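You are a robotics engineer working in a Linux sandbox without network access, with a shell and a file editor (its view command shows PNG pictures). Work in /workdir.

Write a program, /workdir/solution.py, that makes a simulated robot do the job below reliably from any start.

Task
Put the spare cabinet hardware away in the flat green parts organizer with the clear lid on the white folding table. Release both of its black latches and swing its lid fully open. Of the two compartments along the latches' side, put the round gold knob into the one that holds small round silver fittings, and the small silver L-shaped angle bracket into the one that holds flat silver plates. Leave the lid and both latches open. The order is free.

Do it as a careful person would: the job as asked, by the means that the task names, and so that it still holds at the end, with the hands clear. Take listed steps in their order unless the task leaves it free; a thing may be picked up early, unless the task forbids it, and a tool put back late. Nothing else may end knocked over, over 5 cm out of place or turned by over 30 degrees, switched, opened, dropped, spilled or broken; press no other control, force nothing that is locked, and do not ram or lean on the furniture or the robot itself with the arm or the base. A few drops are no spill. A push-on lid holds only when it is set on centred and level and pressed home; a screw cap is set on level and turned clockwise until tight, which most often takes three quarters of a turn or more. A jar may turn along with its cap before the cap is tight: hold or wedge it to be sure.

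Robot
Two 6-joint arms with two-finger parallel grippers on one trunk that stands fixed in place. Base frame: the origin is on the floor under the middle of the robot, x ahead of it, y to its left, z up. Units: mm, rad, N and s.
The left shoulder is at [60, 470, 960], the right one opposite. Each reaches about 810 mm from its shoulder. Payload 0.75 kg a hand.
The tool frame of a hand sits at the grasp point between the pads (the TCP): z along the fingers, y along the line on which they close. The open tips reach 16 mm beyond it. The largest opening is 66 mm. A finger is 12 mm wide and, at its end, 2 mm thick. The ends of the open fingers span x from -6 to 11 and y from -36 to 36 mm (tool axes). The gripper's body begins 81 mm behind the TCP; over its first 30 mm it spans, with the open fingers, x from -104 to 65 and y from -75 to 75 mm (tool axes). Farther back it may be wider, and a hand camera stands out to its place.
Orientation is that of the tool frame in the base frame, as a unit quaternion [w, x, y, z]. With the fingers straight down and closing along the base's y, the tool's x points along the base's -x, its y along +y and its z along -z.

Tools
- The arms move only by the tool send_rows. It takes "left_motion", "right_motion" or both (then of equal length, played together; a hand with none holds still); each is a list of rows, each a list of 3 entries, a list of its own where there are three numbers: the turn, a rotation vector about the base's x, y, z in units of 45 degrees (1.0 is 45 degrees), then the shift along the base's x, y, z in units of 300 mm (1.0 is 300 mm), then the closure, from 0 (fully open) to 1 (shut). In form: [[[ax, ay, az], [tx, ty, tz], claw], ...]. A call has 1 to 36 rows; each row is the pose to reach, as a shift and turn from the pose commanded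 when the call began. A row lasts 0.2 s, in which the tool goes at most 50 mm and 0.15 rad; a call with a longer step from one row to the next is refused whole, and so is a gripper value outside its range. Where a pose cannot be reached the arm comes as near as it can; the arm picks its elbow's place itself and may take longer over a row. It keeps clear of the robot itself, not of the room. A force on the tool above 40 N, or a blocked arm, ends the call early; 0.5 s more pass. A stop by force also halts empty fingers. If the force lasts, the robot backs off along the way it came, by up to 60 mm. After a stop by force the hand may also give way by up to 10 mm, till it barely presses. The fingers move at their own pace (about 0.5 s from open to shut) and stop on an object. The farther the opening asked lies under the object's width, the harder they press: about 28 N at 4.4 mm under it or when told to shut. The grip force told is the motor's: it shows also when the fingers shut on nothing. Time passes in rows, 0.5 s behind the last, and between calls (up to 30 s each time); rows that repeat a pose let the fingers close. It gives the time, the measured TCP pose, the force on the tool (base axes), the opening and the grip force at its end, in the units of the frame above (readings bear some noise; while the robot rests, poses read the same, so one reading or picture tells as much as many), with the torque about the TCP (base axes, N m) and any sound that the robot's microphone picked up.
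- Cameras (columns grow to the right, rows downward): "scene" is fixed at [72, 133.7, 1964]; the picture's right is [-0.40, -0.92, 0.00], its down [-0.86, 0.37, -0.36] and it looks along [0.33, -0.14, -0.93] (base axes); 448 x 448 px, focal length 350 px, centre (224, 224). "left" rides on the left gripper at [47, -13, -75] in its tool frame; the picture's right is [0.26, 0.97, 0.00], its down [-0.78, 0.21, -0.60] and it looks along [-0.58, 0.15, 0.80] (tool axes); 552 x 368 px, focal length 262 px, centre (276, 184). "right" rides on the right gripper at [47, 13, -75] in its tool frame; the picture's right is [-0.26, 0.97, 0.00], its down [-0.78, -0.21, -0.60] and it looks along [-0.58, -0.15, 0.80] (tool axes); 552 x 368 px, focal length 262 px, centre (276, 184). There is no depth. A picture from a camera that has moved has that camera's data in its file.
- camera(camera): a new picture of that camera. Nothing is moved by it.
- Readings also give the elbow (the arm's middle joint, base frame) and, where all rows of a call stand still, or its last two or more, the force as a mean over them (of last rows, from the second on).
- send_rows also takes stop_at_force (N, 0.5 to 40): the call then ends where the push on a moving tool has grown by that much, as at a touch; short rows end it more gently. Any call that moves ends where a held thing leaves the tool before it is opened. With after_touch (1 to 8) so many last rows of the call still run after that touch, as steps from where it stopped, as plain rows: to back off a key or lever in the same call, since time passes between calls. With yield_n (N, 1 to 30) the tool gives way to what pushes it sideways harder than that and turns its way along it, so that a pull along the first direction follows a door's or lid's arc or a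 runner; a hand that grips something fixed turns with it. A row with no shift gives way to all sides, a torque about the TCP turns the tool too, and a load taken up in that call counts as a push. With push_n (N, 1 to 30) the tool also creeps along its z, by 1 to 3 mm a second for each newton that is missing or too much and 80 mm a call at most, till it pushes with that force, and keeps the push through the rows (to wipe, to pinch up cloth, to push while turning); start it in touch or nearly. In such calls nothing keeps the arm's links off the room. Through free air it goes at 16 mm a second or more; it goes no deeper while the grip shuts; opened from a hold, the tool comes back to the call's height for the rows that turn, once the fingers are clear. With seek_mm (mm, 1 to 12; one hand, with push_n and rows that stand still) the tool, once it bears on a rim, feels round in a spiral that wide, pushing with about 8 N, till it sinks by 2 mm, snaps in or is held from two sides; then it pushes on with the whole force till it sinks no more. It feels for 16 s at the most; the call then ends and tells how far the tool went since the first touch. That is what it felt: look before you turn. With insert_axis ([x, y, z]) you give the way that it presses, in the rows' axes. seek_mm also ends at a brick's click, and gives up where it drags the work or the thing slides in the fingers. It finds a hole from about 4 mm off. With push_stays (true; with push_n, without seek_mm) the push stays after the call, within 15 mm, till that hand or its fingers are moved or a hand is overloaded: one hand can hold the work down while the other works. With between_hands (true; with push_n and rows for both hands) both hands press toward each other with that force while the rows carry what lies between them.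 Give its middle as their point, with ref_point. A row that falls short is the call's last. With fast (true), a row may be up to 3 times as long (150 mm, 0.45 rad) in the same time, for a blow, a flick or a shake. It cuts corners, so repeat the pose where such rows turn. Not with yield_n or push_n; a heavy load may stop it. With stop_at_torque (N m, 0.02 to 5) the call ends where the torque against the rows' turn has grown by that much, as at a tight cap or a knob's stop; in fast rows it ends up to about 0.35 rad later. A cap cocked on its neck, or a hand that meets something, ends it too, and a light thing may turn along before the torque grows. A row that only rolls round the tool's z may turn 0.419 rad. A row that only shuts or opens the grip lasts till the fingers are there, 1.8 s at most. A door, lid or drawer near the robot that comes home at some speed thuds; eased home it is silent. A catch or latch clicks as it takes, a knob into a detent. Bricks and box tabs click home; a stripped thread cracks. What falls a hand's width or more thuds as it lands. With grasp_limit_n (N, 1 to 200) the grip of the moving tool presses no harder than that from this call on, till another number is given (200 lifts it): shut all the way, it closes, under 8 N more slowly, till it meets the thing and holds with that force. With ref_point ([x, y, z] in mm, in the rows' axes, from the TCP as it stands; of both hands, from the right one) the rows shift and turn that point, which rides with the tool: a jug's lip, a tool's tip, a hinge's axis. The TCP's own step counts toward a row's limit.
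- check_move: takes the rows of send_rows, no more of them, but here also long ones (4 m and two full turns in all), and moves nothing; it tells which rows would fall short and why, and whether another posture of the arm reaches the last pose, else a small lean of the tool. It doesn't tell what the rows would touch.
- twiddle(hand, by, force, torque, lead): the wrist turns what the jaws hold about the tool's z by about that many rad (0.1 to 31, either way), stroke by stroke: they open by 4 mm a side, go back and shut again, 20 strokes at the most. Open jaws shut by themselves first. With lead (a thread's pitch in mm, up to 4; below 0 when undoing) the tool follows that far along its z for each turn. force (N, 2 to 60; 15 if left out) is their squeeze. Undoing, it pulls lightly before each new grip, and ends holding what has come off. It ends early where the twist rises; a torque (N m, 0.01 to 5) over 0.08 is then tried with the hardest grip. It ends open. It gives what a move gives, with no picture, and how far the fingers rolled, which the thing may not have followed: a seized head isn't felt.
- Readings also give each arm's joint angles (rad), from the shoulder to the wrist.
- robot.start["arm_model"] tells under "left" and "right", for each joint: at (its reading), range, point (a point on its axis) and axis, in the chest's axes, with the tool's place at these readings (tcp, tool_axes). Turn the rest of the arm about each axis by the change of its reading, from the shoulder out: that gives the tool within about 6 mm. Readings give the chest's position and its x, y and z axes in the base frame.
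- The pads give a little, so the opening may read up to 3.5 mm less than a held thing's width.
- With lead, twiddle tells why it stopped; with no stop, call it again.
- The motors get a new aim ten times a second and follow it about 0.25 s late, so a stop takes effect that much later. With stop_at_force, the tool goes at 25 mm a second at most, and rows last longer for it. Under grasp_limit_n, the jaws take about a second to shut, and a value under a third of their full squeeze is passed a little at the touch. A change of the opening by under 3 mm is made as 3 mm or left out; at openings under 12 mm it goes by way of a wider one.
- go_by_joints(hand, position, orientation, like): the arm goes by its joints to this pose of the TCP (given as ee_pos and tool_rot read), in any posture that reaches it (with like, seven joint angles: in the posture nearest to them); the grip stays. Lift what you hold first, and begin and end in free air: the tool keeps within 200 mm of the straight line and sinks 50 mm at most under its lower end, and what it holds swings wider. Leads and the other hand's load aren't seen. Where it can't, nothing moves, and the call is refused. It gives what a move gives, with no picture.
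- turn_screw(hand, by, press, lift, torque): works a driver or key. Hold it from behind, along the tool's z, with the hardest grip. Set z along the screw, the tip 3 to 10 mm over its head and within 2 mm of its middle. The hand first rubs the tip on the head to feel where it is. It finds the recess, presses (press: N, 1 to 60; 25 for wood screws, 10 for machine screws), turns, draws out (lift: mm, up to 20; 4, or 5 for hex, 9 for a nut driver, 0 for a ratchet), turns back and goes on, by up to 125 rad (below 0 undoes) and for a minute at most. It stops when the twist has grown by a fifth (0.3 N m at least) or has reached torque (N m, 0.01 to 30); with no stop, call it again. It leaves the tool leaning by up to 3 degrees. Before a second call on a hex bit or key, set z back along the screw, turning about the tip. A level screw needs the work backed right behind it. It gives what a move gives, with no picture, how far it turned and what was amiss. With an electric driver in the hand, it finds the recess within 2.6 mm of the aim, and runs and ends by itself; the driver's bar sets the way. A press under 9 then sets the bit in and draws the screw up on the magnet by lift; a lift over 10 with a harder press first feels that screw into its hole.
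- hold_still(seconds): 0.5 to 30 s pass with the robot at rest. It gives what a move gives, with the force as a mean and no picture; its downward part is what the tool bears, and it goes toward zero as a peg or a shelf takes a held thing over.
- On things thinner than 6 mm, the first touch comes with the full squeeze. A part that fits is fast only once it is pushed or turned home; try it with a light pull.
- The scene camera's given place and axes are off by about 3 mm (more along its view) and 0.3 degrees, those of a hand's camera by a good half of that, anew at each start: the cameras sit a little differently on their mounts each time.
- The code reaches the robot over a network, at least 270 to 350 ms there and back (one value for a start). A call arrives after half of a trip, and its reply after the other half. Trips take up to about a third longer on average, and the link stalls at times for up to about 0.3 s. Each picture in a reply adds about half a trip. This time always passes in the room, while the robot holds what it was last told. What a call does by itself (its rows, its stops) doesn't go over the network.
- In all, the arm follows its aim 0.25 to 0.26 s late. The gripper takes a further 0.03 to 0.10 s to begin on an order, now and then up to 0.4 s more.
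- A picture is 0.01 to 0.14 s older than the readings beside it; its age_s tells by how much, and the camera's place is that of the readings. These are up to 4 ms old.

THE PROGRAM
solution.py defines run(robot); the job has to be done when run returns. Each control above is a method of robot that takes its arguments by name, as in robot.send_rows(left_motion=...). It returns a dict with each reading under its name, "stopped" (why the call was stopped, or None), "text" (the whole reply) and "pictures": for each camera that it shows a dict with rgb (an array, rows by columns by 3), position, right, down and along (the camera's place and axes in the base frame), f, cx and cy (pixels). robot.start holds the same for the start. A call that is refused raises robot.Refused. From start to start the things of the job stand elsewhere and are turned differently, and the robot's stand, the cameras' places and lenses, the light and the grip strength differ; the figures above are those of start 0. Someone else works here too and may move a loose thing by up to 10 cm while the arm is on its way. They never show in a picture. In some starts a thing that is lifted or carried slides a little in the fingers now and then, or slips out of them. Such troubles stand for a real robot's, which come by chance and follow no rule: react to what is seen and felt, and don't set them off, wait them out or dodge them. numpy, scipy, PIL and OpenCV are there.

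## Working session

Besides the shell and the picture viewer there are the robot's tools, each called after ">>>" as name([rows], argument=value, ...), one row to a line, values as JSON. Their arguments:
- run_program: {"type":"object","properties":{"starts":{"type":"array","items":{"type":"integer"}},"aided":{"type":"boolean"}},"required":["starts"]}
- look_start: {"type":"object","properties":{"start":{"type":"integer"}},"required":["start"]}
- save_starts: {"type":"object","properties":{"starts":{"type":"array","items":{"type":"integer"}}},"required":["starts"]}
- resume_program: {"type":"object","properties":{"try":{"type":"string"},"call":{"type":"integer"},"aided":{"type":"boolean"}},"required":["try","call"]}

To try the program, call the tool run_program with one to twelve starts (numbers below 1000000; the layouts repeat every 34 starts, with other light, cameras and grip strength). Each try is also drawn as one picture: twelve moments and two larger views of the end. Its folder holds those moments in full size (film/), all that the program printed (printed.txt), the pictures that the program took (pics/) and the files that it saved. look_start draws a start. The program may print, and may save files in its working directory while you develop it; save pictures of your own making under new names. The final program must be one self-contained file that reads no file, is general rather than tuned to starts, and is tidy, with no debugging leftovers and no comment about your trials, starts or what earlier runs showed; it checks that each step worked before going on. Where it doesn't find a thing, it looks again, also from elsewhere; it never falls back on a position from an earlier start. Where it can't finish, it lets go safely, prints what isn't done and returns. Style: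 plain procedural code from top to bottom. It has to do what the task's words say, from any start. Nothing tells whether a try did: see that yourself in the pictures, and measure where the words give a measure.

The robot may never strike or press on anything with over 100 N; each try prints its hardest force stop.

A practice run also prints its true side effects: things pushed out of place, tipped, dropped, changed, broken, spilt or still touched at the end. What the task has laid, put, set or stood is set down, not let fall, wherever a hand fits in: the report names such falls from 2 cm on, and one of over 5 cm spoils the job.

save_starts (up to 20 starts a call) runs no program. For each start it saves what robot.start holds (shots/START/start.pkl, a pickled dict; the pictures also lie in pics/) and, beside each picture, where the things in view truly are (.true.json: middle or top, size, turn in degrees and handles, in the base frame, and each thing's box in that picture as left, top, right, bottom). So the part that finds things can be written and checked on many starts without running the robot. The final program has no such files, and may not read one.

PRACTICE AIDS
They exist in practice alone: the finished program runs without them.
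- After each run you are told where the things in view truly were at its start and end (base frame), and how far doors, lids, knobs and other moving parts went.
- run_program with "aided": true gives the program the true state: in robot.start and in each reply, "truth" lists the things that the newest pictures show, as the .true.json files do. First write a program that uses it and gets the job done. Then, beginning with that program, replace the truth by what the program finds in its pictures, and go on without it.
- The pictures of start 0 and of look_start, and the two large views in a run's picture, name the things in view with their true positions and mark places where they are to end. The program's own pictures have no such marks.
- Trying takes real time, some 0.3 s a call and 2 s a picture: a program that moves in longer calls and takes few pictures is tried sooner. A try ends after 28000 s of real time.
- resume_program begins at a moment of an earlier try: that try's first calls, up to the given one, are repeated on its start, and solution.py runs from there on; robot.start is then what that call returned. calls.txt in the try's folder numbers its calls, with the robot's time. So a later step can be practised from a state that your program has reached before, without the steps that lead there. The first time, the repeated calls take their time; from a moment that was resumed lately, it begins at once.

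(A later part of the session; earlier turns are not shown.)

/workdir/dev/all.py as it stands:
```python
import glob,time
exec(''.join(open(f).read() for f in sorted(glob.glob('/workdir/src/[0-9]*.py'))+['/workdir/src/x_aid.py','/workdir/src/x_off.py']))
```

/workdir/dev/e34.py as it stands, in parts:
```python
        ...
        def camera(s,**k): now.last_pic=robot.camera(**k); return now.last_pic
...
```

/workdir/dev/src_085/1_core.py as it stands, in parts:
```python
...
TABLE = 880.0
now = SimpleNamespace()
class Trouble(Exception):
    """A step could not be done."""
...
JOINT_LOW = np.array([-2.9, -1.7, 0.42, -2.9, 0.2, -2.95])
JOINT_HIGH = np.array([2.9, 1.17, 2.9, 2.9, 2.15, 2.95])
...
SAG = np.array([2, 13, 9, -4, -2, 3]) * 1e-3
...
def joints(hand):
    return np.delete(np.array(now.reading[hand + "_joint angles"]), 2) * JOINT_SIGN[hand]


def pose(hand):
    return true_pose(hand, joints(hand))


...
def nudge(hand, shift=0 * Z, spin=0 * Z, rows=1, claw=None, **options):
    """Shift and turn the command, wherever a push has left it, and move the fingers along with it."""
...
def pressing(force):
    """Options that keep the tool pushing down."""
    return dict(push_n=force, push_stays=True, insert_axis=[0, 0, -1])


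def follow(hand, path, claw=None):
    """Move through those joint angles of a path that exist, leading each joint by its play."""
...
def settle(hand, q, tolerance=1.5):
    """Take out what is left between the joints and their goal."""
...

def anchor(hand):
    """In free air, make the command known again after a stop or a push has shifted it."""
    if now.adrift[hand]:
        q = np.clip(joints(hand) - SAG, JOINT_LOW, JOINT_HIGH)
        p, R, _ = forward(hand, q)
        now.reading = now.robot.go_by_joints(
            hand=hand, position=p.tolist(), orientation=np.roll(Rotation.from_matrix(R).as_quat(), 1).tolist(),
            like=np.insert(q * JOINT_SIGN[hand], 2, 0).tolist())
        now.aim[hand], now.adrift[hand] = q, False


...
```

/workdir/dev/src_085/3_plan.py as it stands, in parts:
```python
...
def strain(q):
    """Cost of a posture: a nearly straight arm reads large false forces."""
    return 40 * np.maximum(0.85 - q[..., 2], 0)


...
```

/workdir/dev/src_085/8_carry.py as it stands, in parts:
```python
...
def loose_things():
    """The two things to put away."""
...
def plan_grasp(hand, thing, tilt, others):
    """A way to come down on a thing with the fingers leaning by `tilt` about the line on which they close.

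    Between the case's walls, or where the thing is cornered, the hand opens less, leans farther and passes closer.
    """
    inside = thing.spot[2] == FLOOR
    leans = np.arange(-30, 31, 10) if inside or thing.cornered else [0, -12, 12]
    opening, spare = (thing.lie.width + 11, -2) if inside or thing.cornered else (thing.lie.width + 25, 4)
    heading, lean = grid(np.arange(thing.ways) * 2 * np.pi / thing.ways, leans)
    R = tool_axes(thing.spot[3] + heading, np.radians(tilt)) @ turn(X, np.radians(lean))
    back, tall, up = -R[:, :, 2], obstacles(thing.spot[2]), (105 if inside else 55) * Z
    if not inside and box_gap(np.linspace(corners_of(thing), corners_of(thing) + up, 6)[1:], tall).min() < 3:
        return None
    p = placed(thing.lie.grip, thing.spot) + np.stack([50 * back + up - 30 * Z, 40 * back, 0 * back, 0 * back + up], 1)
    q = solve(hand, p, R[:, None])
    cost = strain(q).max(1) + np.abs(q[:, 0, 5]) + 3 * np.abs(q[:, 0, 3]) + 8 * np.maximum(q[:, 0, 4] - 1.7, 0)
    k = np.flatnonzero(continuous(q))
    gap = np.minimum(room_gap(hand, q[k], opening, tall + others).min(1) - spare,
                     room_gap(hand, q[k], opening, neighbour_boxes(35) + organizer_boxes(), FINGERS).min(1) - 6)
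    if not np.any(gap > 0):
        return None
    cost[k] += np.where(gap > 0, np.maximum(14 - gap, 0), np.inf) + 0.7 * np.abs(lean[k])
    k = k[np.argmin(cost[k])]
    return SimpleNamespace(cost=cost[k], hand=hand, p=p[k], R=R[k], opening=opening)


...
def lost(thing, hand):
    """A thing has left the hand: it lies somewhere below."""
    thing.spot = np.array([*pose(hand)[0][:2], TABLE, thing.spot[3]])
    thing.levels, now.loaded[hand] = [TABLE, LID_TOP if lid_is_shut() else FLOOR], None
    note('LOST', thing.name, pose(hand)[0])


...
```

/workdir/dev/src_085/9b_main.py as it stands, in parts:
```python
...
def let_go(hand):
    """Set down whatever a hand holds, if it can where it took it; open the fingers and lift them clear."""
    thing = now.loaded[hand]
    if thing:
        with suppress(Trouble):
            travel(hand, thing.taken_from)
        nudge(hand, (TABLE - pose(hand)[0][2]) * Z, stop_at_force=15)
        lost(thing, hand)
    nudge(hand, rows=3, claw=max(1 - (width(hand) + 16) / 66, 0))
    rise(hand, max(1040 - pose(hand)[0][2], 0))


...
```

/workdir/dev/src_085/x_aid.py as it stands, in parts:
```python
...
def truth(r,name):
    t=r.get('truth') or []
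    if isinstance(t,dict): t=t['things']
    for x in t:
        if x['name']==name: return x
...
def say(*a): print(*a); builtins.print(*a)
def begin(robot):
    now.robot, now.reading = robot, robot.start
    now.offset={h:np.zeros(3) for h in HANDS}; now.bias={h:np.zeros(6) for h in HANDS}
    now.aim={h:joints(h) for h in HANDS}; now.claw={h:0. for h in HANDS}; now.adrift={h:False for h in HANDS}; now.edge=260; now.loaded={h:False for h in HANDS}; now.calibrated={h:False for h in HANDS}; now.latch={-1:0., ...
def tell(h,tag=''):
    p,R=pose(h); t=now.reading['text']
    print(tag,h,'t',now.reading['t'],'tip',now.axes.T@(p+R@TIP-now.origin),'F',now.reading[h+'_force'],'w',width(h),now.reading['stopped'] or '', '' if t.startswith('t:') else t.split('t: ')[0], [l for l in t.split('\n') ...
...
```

```bash
cd /workdir && cat dev/a0.txt dev/a1.txt
```

```text
0 [36 27]    6 c  60 | none | none
2 [42 48]   14 c 105 | l c 27 t16 g1.12 r0.64 | none
   >[42 48]   14 c 105 | l c 27 t14 g1.30 r0.75 | none
4 [-31 -42]  -14 c  55 | l c 22 t24 g2.15 r1.10 | l c  3 t 0 g1.98 r1.12
6 [0 0]    0 c  14 | l c  0 t 0 g1.95 r1.25 | l c  1 t 0 g2.20 r1.69
8 [  0 -29]  -34 c  71 | none | l c 12 t24 g1.70 r0.95
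10 [0 0]    0 c  15 | r c  1 t 0 g0.84 r1.76 | r c  5 t16 g1.00 r1.76
12 [0 0]    0 c  15 | l c  0 t 0 g1.87 r1.31 | l c  1 t 0 g2.19 r1.75
14 [18 24]    8 c  30 | none | none
16 [18 27]   -6 c  91 | l c 19 t16 g1.54 r0.87 | none
18 [0 0]    0 c  17 | l c  0 t 0 g1.63 r0.93 | l c  0 t 0 g1.87 r1.53
20 [0 0]    0 c  40 | r c 21 t24 g0.62 r1.37 | r c 14 t12 g0.96 r1.24
   >[0 0]    0 c  40 | r c 27 t32 g0.90 r2.07 | r c 14 t12 g0.96 r1.24
22 [-29 -18]  -20 c  90 | none | none
24 [ -8 -43]  -22 c 100 | none | none
26 [-73   7]  -56 c 115 | none | way
   >[-73   7]  -56 c 116 | none | way
28 [-30  -4]  -28 c 152 | none | l c 37 t27 g2.01 r1.06
   >[-27 -27]  -22 c 160 | l c 97 t34 g0.94 r0.73 | none
30 [31 19]    0 c  38 | l c 12 t14 g1.58 r1.19 | none
32 [22 19]    0 c  31 | l c  7 t 0 g1.51 r0.91 | l c  4 t16 g2.07 r0.89
1 [47  0]    6 c  37 | l c  4 t 0 g1.52 r0.88 | l c  6 t16 g1.98 r0.99
3 [ 4 32]   56 c  79 | r c 35 t20 g0.62 r1.14 | none
   >[ 4 32]   56 c  79 | r c 55 t20 g0.62 r1.14 | none
5 [40 40]    0 c  87 | none | l c 26 t24 g1.80 r0.83
7 [ -6 -44]  -14 c  82 | none | l c 13 t24 g2.11 r0.95
   >[ -9 -36]  -14 c  83 | none | l c 13 t24 g2.11 r0.93
9 [27 27]    0 c  80 | l c 15 t16 g1.45 r0.87 | l c 27 t24 g1.33 r0.83
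11 [  0 -38]  -22 c  47 | none | none
   >[  0 -47]  -28 c  50 | none | none
13 [  2 -59]  -36 c  96 | none | l c 12 t24 g1.53 r0.93
15 [0 0]    0 c  48 | r c 42 t32 g0.43 r2.04 | l c  7 t16 g1.70 r0.91
   >[0 0]    0 c  48 | r c 55 t41 g0.77 r2.14 | l c  7 t16 g1.70 r0.91
17 [54  9]   -8 c  73 | none | none
   >[54  9]   -8 c  74 | none | none
19 [25 16]    0 c  24 | l c  1 t 0 g1.53 r1.14 | none
21 [18 24]    8 c  75 | none | l c 37 t24 g1.49 r0.74
   >[18 24]    8 c  75 | none | l c 37 t24 g1.49 r0.75
23 [0 0]    0 c  39 | r c 35 t32 g0.73 r1.73 | r c 12 t14 g0.87 r1.14
   >[0 0]    0 c  39 | r c 38 t32 g0.73 r1.73 | r c 12 t14 g0.87 r1.14
25 [0 0]    0 c  15 | r c 28 t20 g0.67 r1.34 | l c 13 t24 g1.07 r1.09
   >[0 0]    0 c  15 | r c 40 t20 g0.67 r1.34 | l c 13 t24 g1.07 r1.09
27 [27 27]    6 c  44 | none | none
29 [31  0]    6 c  20 | l c 15 t 8 g1.33 r1.04 | none
31 [36 29]   14 c  63 | l c 10 t 8 g0.70 r0.91 | none
   >[36 29]   14 c  64 | l c 14 t12 g1.14 r1.10 | none
33 [0 0]    0 c  39 | r c 29 t24 g0.48 r1.28 | l c  8 t16 g1.05 r0.88
   >[0 0]    0 c  39 | r c 66 t24 g0.75 r2.02 | l c  8 t16 g1.05 r0.88
```

```bash
cd /workdir; grep -n "gripped right\|travel stopped" runs/087_start4103/log.txt | cut -c1-60; awk '$2>325 && $2<375' runs/087_start4103/calls.txt | head -50 | tr '\n' ';'
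```

```text
137:gripped right t 324.0 tip [ -39.7 -197.3  886.2] F [15.6
138:travel stopped right t 327.2 tip [ -35.9 -193.   927.8] 
139:travel stopped right t 330.1 tip [ -31.1 -188.9  922.6] 
140:travel stopped right t 332.9 tip [ -32.8 -188.4  947. ] 
168:gripped right t 374.2 tip [ -30.6 -182.8  886.8] F [16.3
169:travel stopped right t 377.7 tip [ -33.  -180.7  936.8] 
175 325.1 s send_rows;176 327.2 s send_rows;177 328.2 s go_by_joints;178 330.1 s send_rows;179 331.1 s go_by_joints;180 332.9 s send_rows;181 334.3 s send_rows;182 335.4 s go_by_joints;183 336.4 s go_by_joints;184 338.0 s send_rows;185 339.7 s send_rows;186 342.0 s send_rows;187 343.0 s send_rows;188 344.1 s send_rows;189 345.1 s send_rows;190 346.4 s go_by_joints;191 355.0 s send_rows;192 355.3 s camera;193 362.1 s send_rows;194 362.5 s camera;195 364.2 s send_rows;196 365.2 s send_rows;197 366.2 s send_rows;198 366.6 s camera;199 368.0 s send_rows;200 369.0 s send_rows;201 370.5 s send_rows;202 371.5 s send_rows;203 372.6 s send_rows;204 374.2 s send_rows;
```

```bash
cd /workdir && cat > dev/e35.py <<'EOF'
def run(robot):
    begin(robot); h='right'; now.claw[h]=1.0; now.adrift[h]=True
    def show(tag): say(tag,np.round(joints(h),2).tolist(),now.reading[h+'_ee_pos'],now.reading[h+'_force'],now.reading['t'],(now.reading.get('stopped') or '')[:90])
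    show('start'); anchor(h); show('anchored')
    q0=joints(h); d=np.array([-0.05,-0.45,0.5,0,0,0])
    for n in (30,12,6,3,1):
        ok=follow(h,np.linspace(joints(h),q0+d,n+1)[1:]); show('out %d'%n); anchor(h)
        ok=follow(h,np.linspace(joints(h),q0,n+1)[1:]); show(' back %d'%n); anchor(h)
        settle(h,q0)
EOF
./mk e35
```

```text
(no output)
```

>>> resume_program(try="087_start4103", call=175, aided=true)

```text
start 4103: the program ran to its end; ended at 366 s after 23 calls; force stops 3, the hardest at 44 N; side effects: knob brass is still touched; picture: runs/088_start4103/film.png
truly, at the start (base frame, mm): organizer left latch middle [209.0, -91.0, 957.0], turned to 0.0 degrees (shut 0.0, open 60.0); organizer right latch middle [223.0, -220.0, 957.0], turned to 0.0 degrees (shut 0.0, open 60.0); organizer lid middle [373.0, -138.0, 970.0], turned to -0.0 degrees (shut 0.0, open 105.0); brass cabinet knob middle [407.0, 74.0, 893.0], turned -51.0 degrees; organizer's front right compartment top [306.0, -203.0, 884.0], turned -82.0 degrees; angle bracket middle [273.0, 60.0, 900.0], turned -145.0 degrees; organizer's front left compartment top [293.0, -90.0, 884.0], turned -82.0 degrees; impact driver middle [380.0, -450.0, 1018.0], turned 10.0 degrees; impact driver chuck middle [459.0, -436.0, 1071.0], turned to 0.0 degrees (shut 0.0, open 360.0); impact driver battery middle [385.0, -449.0, 908.0], turned 10.0 degrees; green parts cup middle [320.0, 310.0, 935.0], turned -90.0 degrees; plinth clip pack middle [400.0, 440.0, 896.0], turned 0.0 degrees; impact driver battery release catch middle [444.0, -439.0, 908.0], turned to -0.0 degrees (shut 0.0, open 14.0); cam fitting middle [305.0, 325.0, 890.0], turned -95.0 degrees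; lid middle [550.0, -640.0, 1120.0], turned -90.0 degrees; cam fitting middle [335.0, 325.0, 890.0], turned -93.0 degrees
truly, at the end (base frame, mm): organizer left latch middle [203.0, -71.0, 941.0], turned to 60.0 degrees (shut 0.0, open 60.0); organizer lid middle [609.0, -112.0, 1105.0], turned to 104.9 degrees (shut 0.0, open 105.0); brass cabinet knob middle [407.0, 73.0, 937.0], turned -53.0 degrees; organizer's front right compartment top [321.0, -186.0, 884.0], turned -85.0 degrees; angle bracket middle [315.0, -68.0, 909.0], turned -157.0 degrees; cup hinge middle [350.0, 150.0, 888.0], turned -30.0 degrees; hinge leaflet middle [520.0, 105.0, 880.0], its own corners [[434.0, 140.0, 880.0], [461.0, 34.0, 880.0], [606.0, 70.0, 880.0], [579.0, 176.0, 881.0]], 100% lying open; door damper middle [434.0, -60.0, 891.0], turned -83.0 degrees; hinge mounting plate middle [342.0, -46.0, 889.0], turned -82.0 degrees; hinge pack middle [490.0, 202.0, 893.0], turned 1.0 degrees; door damper middle [497.0, -57.0, 891.0], turned -85.0 degrees; hinge pack middle [510.0, 225.0, 919.0], turned 9.0 degrees; hinge mounting plate middle [279.0, -50.0, 889.0], turned -87.0 degrees; hinge mounting plate middle [346.0, -95.0, 889.0], turned -88.0 degrees; carpenter pencil middle [318.0, 230.0, 883.0], turned 0.0 degrees; parts organizer middle [390.0, -125.0, 916.0], turned -87.0 degrees
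truly, parts that move: organizer left latch turns from 0 (shut) to 60 (open) degrees: 0 at the start, 0 to 60 on the way, 60 at the end; organizer right latch turns from 0 (shut) to 60 (open) degrees: 0 at the start, 0 to 55.7 on the way, 55.7 at the end; organizer lid turns from 0 (shut) to 105 (open) degrees: -0 at the start, -0 to 104.9 on the way, 104.9 at the end; impact driver chuck turns from 0 (shut) to 360 (open) degrees: 0 at the start, 0 to 0 on the way, 0 at the end; impact driver battery release catch turns from 0 (shut) to 14 (open) degrees: -0 at the start, -0 to -0 on the way, -0 at the end
start [1.13, 0.97, 0.48, -0.46, 1.36, -2.29] [411.1, 72.5, 948.3] [-15.5, -30.5, -4.7] 325.1 
anchored [1.13, 0.98, 0.46, -0.45, 1.38, -2.3] [411.5, 72.5, 948.1] [-14.1, -30.3, -6.1] 326.2 
out 30 [1.12, 0.96, 0.52, -0.45, 1.36, -2.3] [412.5, 65.6, 941.7] [-5.9, -10.8, -1.4] 327.8 stopped in row 4 (right hand): the force on the tool passed its limit at 40 N (the reading
 back 30 [1.13, 1.0, 0.43, -0.45, 1.4, -2.3] [411.2, 72.6, 942.4] [-13.1, -29.6, -5.3] 335.7 
out 12 [1.08, 0.55, 0.97, -0.45, 1.37, -2.29] [398.5, -21.3, 1028.1] [12.7, 26.1, 7.7] 341.3 
 back 12 [1.13, 0.99, 0.45, -0.45, 1.39, -2.31] [410.8, 71.5, 942.2] [-9.1, -18.3, -0.8] 344.8 
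out 6 [1.08, 0.56, 1.0, -0.45, 1.36, -2.29] [396.9, -22.8, 1008.2] [12.4, 24.5, 4.0] 349.4 
 back 6 [1.13, 1.01, 0.47, -0.45, 1.38, -2.31] [409.6, 70.2, 921.8] [-12.0, -27.6, -3.2] 351.6 
out 3 [1.08, 0.56, 1.0, -0.45, 1.36, -2.29] [396.8, -23.7, 1008.8] [12.9, 23.7, 3.8] 355.5 
 back 3 [1.13, 1.01, 0.47, -0.45, 1.38, -2.31] [409.0, 71.3, 921.4] [-13.8, -30.3, -4.7] 357.2 
out 1 [1.09, 0.56, 0.96, -0.45, 1.38, -2.3] [394.5, -18.1, 1025.5] [12.1, 23.6, 4.1] 361.1 
 back 1 [1.13, 0.97, 0.49, -0.45, 1.36, -2.29] [410.6, 72.3, 941.9] [-13.8, -27.9, -4.1] 363.6
```

```bash
cd /workdir && python - <<'EOF'
def sub(p,a,b):
    s=open(p).read(); assert s.count(a)==1,(p,a); open(p,'w').write(s.replace(a,b))
sub('src/8_carry.py','''    cost = strain(q).max(1) + np.abs(q[:, 0, 5]) + 3 * np.abs(q[:, 0, 3]) + 8 * np.maximum(q[:, 0, 4] - 1.7, 0)
''','''    cost = strain(q).max(1) + np.abs(q[:, 0, 5]) + 3 * np.abs(q[:, 0, 3]) + 8 * np.maximum(q[:, 0, 4] - 1.7, 0)
    cost += 3 * np.maximum(strain(q).max(1) - 5, 0)
''')
sub('src/9b_main.py','''        nudge(hand, (TABLE - pose(hand)[0][2]) * Z, stop_at_force=15)
        lost(thing, hand)
''','''        level = np.inf
        while TABLE < pose(hand)[0][2] < level - 8:
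            level = pose(hand)[0][2]
            nudge(hand, rows=15, **pressing(5))
            tell(hand, 'lowered')
        lost(thing, hand)
''')
EOF
cat > dev/e35.py <<'EOF'
def run(robot):
    begin(robot); h='right'; now.claw[h]=1.0; now.adrift[h]=True
    now.origin,now.axes=0*Z,np.eye(3)
    k=loose_things()[0]; k.spot=np.zeros(4); k.taken_from=joints(h); now.loaded[h]=k
    def travel(*a): raise Trouble('x')
    globals()['travel']=travel
    g=lost
    def lost2(t,h):
        say('at release',now.reading[h+'_ee_pos'],truth(robot.camera(camera=h),'brass cabinet knob')['centre']); g(t,h)
    globals()['lost']=lost2
    let_go(h); say('end',now.reading[h+'_ee_pos'])
EOF
./mk e35
```

```text
(no output)
```

>>> resume_program(try="087_start4103", call=175, aided=true)

```text
start 4103: the program ran to its end; ended at 340 s after 8 calls; force stops 0; side effects: knob brass is still touched; picture: runs/089_start4103/film.png
truly, at the start (base frame, mm): organizer left latch middle [209.0, -91.0, 957.0], turned to 0.0 degrees (shut 0.0, open 60.0); organizer right latch middle [223.0, -220.0, 957.0], turned to 0.0 degrees (shut 0.0, open 60.0); organizer lid middle [373.0, -138.0, 970.0], turned to -0.0 degrees (shut 0.0, open 105.0); brass cabinet knob middle [407.0, 74.0, 893.0], turned -51.0 degrees; organizer's front right compartment top [306.0, -203.0, 884.0], turned -82.0 degrees; angle bracket middle [273.0, 60.0, 900.0], turned -145.0 degrees; organizer's front left compartment top [293.0, -90.0, 884.0], turned -82.0 degrees; impact driver middle [380.0, -450.0, 1018.0], turned 10.0 degrees; impact driver chuck middle [459.0, -436.0, 1071.0], turned to 0.0 degrees (shut 0.0, open 360.0); impact driver battery middle [385.0, -449.0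, 908.0], turned 10.0 degrees; green parts cup middle [320.0, 310.0, 935.0], turned -90.0 degrees; plinth clip pack middle [400.0, 440.0, 896.0], turned 0.0 degrees; impact driver battery release catch middle [444.0, -439.0, 908.0], turned to -0.0 degrees (shut 0.0, open 14.0); cam fitting middle [305.0, 325.0, 890.0], turned -95.0 degrees; lid middle [550.0, -640.0, 1120.0], turned -90.0 degrees; cam fitting middle [335.0, 325.0, 890.0], turned -93.0 degrees
truly, at the end (base frame, mm): organizer left latch middle [203.0, -71.0, 941.0], turned to 60.0 degrees (shut 0.0, open 60.0); organizer lid middle [609.0, -112.0, 1105.0], turned to 105.0 degrees (shut 0.0, open 105.0); brass cabinet knob middle [405.0, 66.0, 894.0], turned -52.0 degrees; organizer's front right compartment top [321.0, -186.0, 884.0], turned -85.0 degrees; angle bracket middle [315.0, -68.0, 909.0], turned -157.0 degrees; cup hinge middle [350.0, 150.0, 888.0], turned -30.0 degrees; hinge mounting plate middle [342.0, -46.0, 889.0], turned -82.0 degrees; door damper middle [434.0, -60.0, 891.0], turned -83.0 degrees; hinge leaflet middle [520.0, 105.0, 880.0], its own corners [[434.0, 140.0, 880.0], [461.0, 34.0, 880.0], [606.0, 70.0, 880.0], [579.0, 176.0, 881.0]], 100% lying open; door damper middle [497.0, -57.0, 891.0], turned -85.0 degrees; hinge mounting plate middle [346.0, -95.0, 889.0], turned -88.0 degrees; hinge mounting plate middle [279.0, -50.0, 889.0], turned -87.0 degrees; hinge pack middle [490.0, 202.0, 893.0], turned 1.0 degrees; parts organizer middle [390.0, -125.0, 916.0], turned -87.0 degrees; carpenter pencil middle [318.0, 230.0, 883.0], turned 0.0 degrees; hinge pack middle [510.0, 225.0, 919.0], turned 9.0 degrees
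truly, parts that move: organizer left latch turns from 0 (shut) to 60 (open) degrees: 0 at the start, 0 to 60 on the way, 60 at the end; organizer right latch turns from 0 (shut) to 60 (open) degrees: 0 at the start, 0 to 0 on the way, 0 at the end; organizer lid turns from 0 (shut) to 105 (open) degrees: -0 at the start, -0 to 105 on the way, 105 at the end; impact driver chuck turns from 0 (shut) to 360 (open) degrees: 0 at the start, 0 to 0 on the way, 0 at the end; impact driver battery release catch turns from 0 (shut) to 14 (open) degrees: -0 at the start, -0 to -0 on the way, -0 at the end
at release [412.1, 71.7, 896.1] [408.0, 72.0, 894.0]
end [401.9, 52.6, 924.0]
```

```bash
cd /workdir && python - <<'EOF'
def sub(p,a,b):
    s=open(p).read(); assert s.count(a)==1,(p,a); open(p,'w').write(s.replace(a,b))
import glob
p=[p for p in glob.glob('src/[0-9]*.py') if 'def anchor' in open(p).read()][0]
sub(p,'''        q = np.clip(joints(hand) - SAG, JOINT_LOW, JOINT_HIGH)
''','''        q = joints(hand) - SAG
        # Where the elbow has to bend more, the shoulder and the wrist make up for it.
        q = np.clip(q + max(JOINT_LOW[2] - q[2], 0) * np.array([0, -0.5, 1, 0, -0.5, 0]), JOINT_LOW, JOINT_HIGH)
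''')
sub('dev/e35.py',"    let_go(h);","""    a=anchor
    def anchor2(h):
        say('before',np.round(joints(h),2).tolist(),now.reading[h+'_ee_pos']); a(h); say('after',np.round(joints(h),2).tolist(),now.reading[h+'_force'])
    globals()['anchor']=anchor2
    let_go(h);""")
EOF
./mk e35
```

```text
(no output)
```

>>> resume_program(try="087_start4103", call=175, aided=true)

```text
start 4103: the program ran to its end; ended at 340 s after 8 calls; force stops 0; side effects: none; picture: runs/090_start4103/film.png
truly, at the start (base frame, mm): organizer left latch middle [209.0, -91.0, 957.0], turned to 0.0 degrees (shut 0.0, open 60.0); organizer right latch middle [223.0, -220.0, 957.0], turned to 0.0 degrees (shut 0.0, open 60.0); organizer lid middle [373.0, -138.0, 970.0], turned to -0.0 degrees (shut 0.0, open 105.0); brass cabinet knob middle [407.0, 74.0, 893.0], turned -51.0 degrees; organizer's front right compartment top [306.0, -203.0, 884.0], turned -82.0 degrees; angle bracket middle [273.0, 60.0, 900.0], turned -145.0 degrees; organizer's front left compartment top [293.0, -90.0, 884.0], turned -82.0 degrees; impact driver middle [380.0, -450.0, 1018.0], turned 10.0 degrees; impact driver chuck middle [459.0, -436.0, 1071.0], turned to 0.0 degrees (shut 0.0, open 360.0); impact driver battery middle [385.0, -449.0, 908.0], turned 10.0 degrees; green parts cup middle [320.0, 310.0, 935.0], turned -90.0 degrees; plinth clip pack middle [400.0, 440.0, 896.0], turned 0.0 degrees; impact driver battery release catch middle [444.0, -439.0, 908.0], turned to -0.0 degrees (shut 0.0, open 14.0); cam fitting middle [305.0, 325.0, 890.0], turned -95.0 degrees; lid middle [550.0, -640.0, 1120.0], turned -90.0 degrees; cam fitting middle [335.0,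 325.0, 890.0], turned -93.0 degrees
truly, at the end (base frame, mm): organizer left latch middle [203.0, -71.0, 941.0], turned to 60.0 degrees (shut 0.0, open 60.0); organizer lid middle [609.0, -112.0, 1105.0], turned to 105.0 degrees (shut 0.0, open 105.0); brass cabinet knob middle [408.0, 72.0, 893.0], turned -52.0 degrees; organizer's front right compartment top [321.0, -186.0, 884.0], turned -85.0 degrees; angle bracket middle [315.0, -68.0, 909.0], turned -157.0 degrees; cup hinge middle [350.0, 150.0, 888.0], turned -30.0 degrees; hinge leaflet middle [520.0, 105.0, 880.0], its own corners [[434.0, 140.0, 880.0], [461.0, 34.0, 880.0], [606.0, 70.0, 880.0], [579.0, 176.0, 881.0]], 100% lying open; door damper middle [434.0, -60.0, 891.0], turned -83.0 degrees; hinge mounting plate middle [342.0, -46.0, 889.0], turned -82.0 degrees; door damper middle [497.0, -57.0, 891.0], turned -85.0 degrees; hinge pack middle [490.0, 202.0, 893.0], turned 1.0 degrees; hinge mounting plate middle [279.0, -50.0, 889.0], turned -87.0 degrees; hinge mounting plate middle [346.0, -95.0, 889.0], turned -88.0 degrees; hinge pack middle [510.0, 225.0, 919.0], turned 9.0 degrees; carpenter pencil middle [318.0, 230.0, 883.0], turned 0.0 degrees; parts organizer middle [390.0, -125.0, 916.0], turned -87.0 degrees
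truly, parts that move: organizer left latch turns from 0 (shut) to 60 (open) degrees: 0 at the start, 0 to 60 on the way, 60 at the end; organizer right latch turns from 0 (shut) to 60 (open) degrees: 0 at the start, 0 to 0 on the way, 0 at the end; organizer lid turns from 0 (shut) to 105 (open) degrees: -0 at the start, -0 to 105 on the way, 105 at the end; impact driver chuck turns from 0 (shut) to 360 (open) degrees: 0 at the start, 0 to 0 on the way, 0 at the end; impact driver battery release catch turns from 0 (shut) to 14 (open) degrees: -0 at the start, -0 to -0 on the way, -0 at the end
at release [412.1, 71.7, 896.1] [408.0, 72.0, 894.0]
before [1.13, 1.04, 0.22, -0.44, 1.53, -2.38] [409.5, 69.4, 981.7]
after [1.13, 0.98, 0.4, -0.44, 1.44, -2.39] [12.7, 29.5, 2.4]
end [407.8, 70.1, 959.7]
```

```bash
cd /workdir && ./mk e22 && rm -rf dev/src_091 && cp -r src dev/src_091
```

```text
(no output)
```

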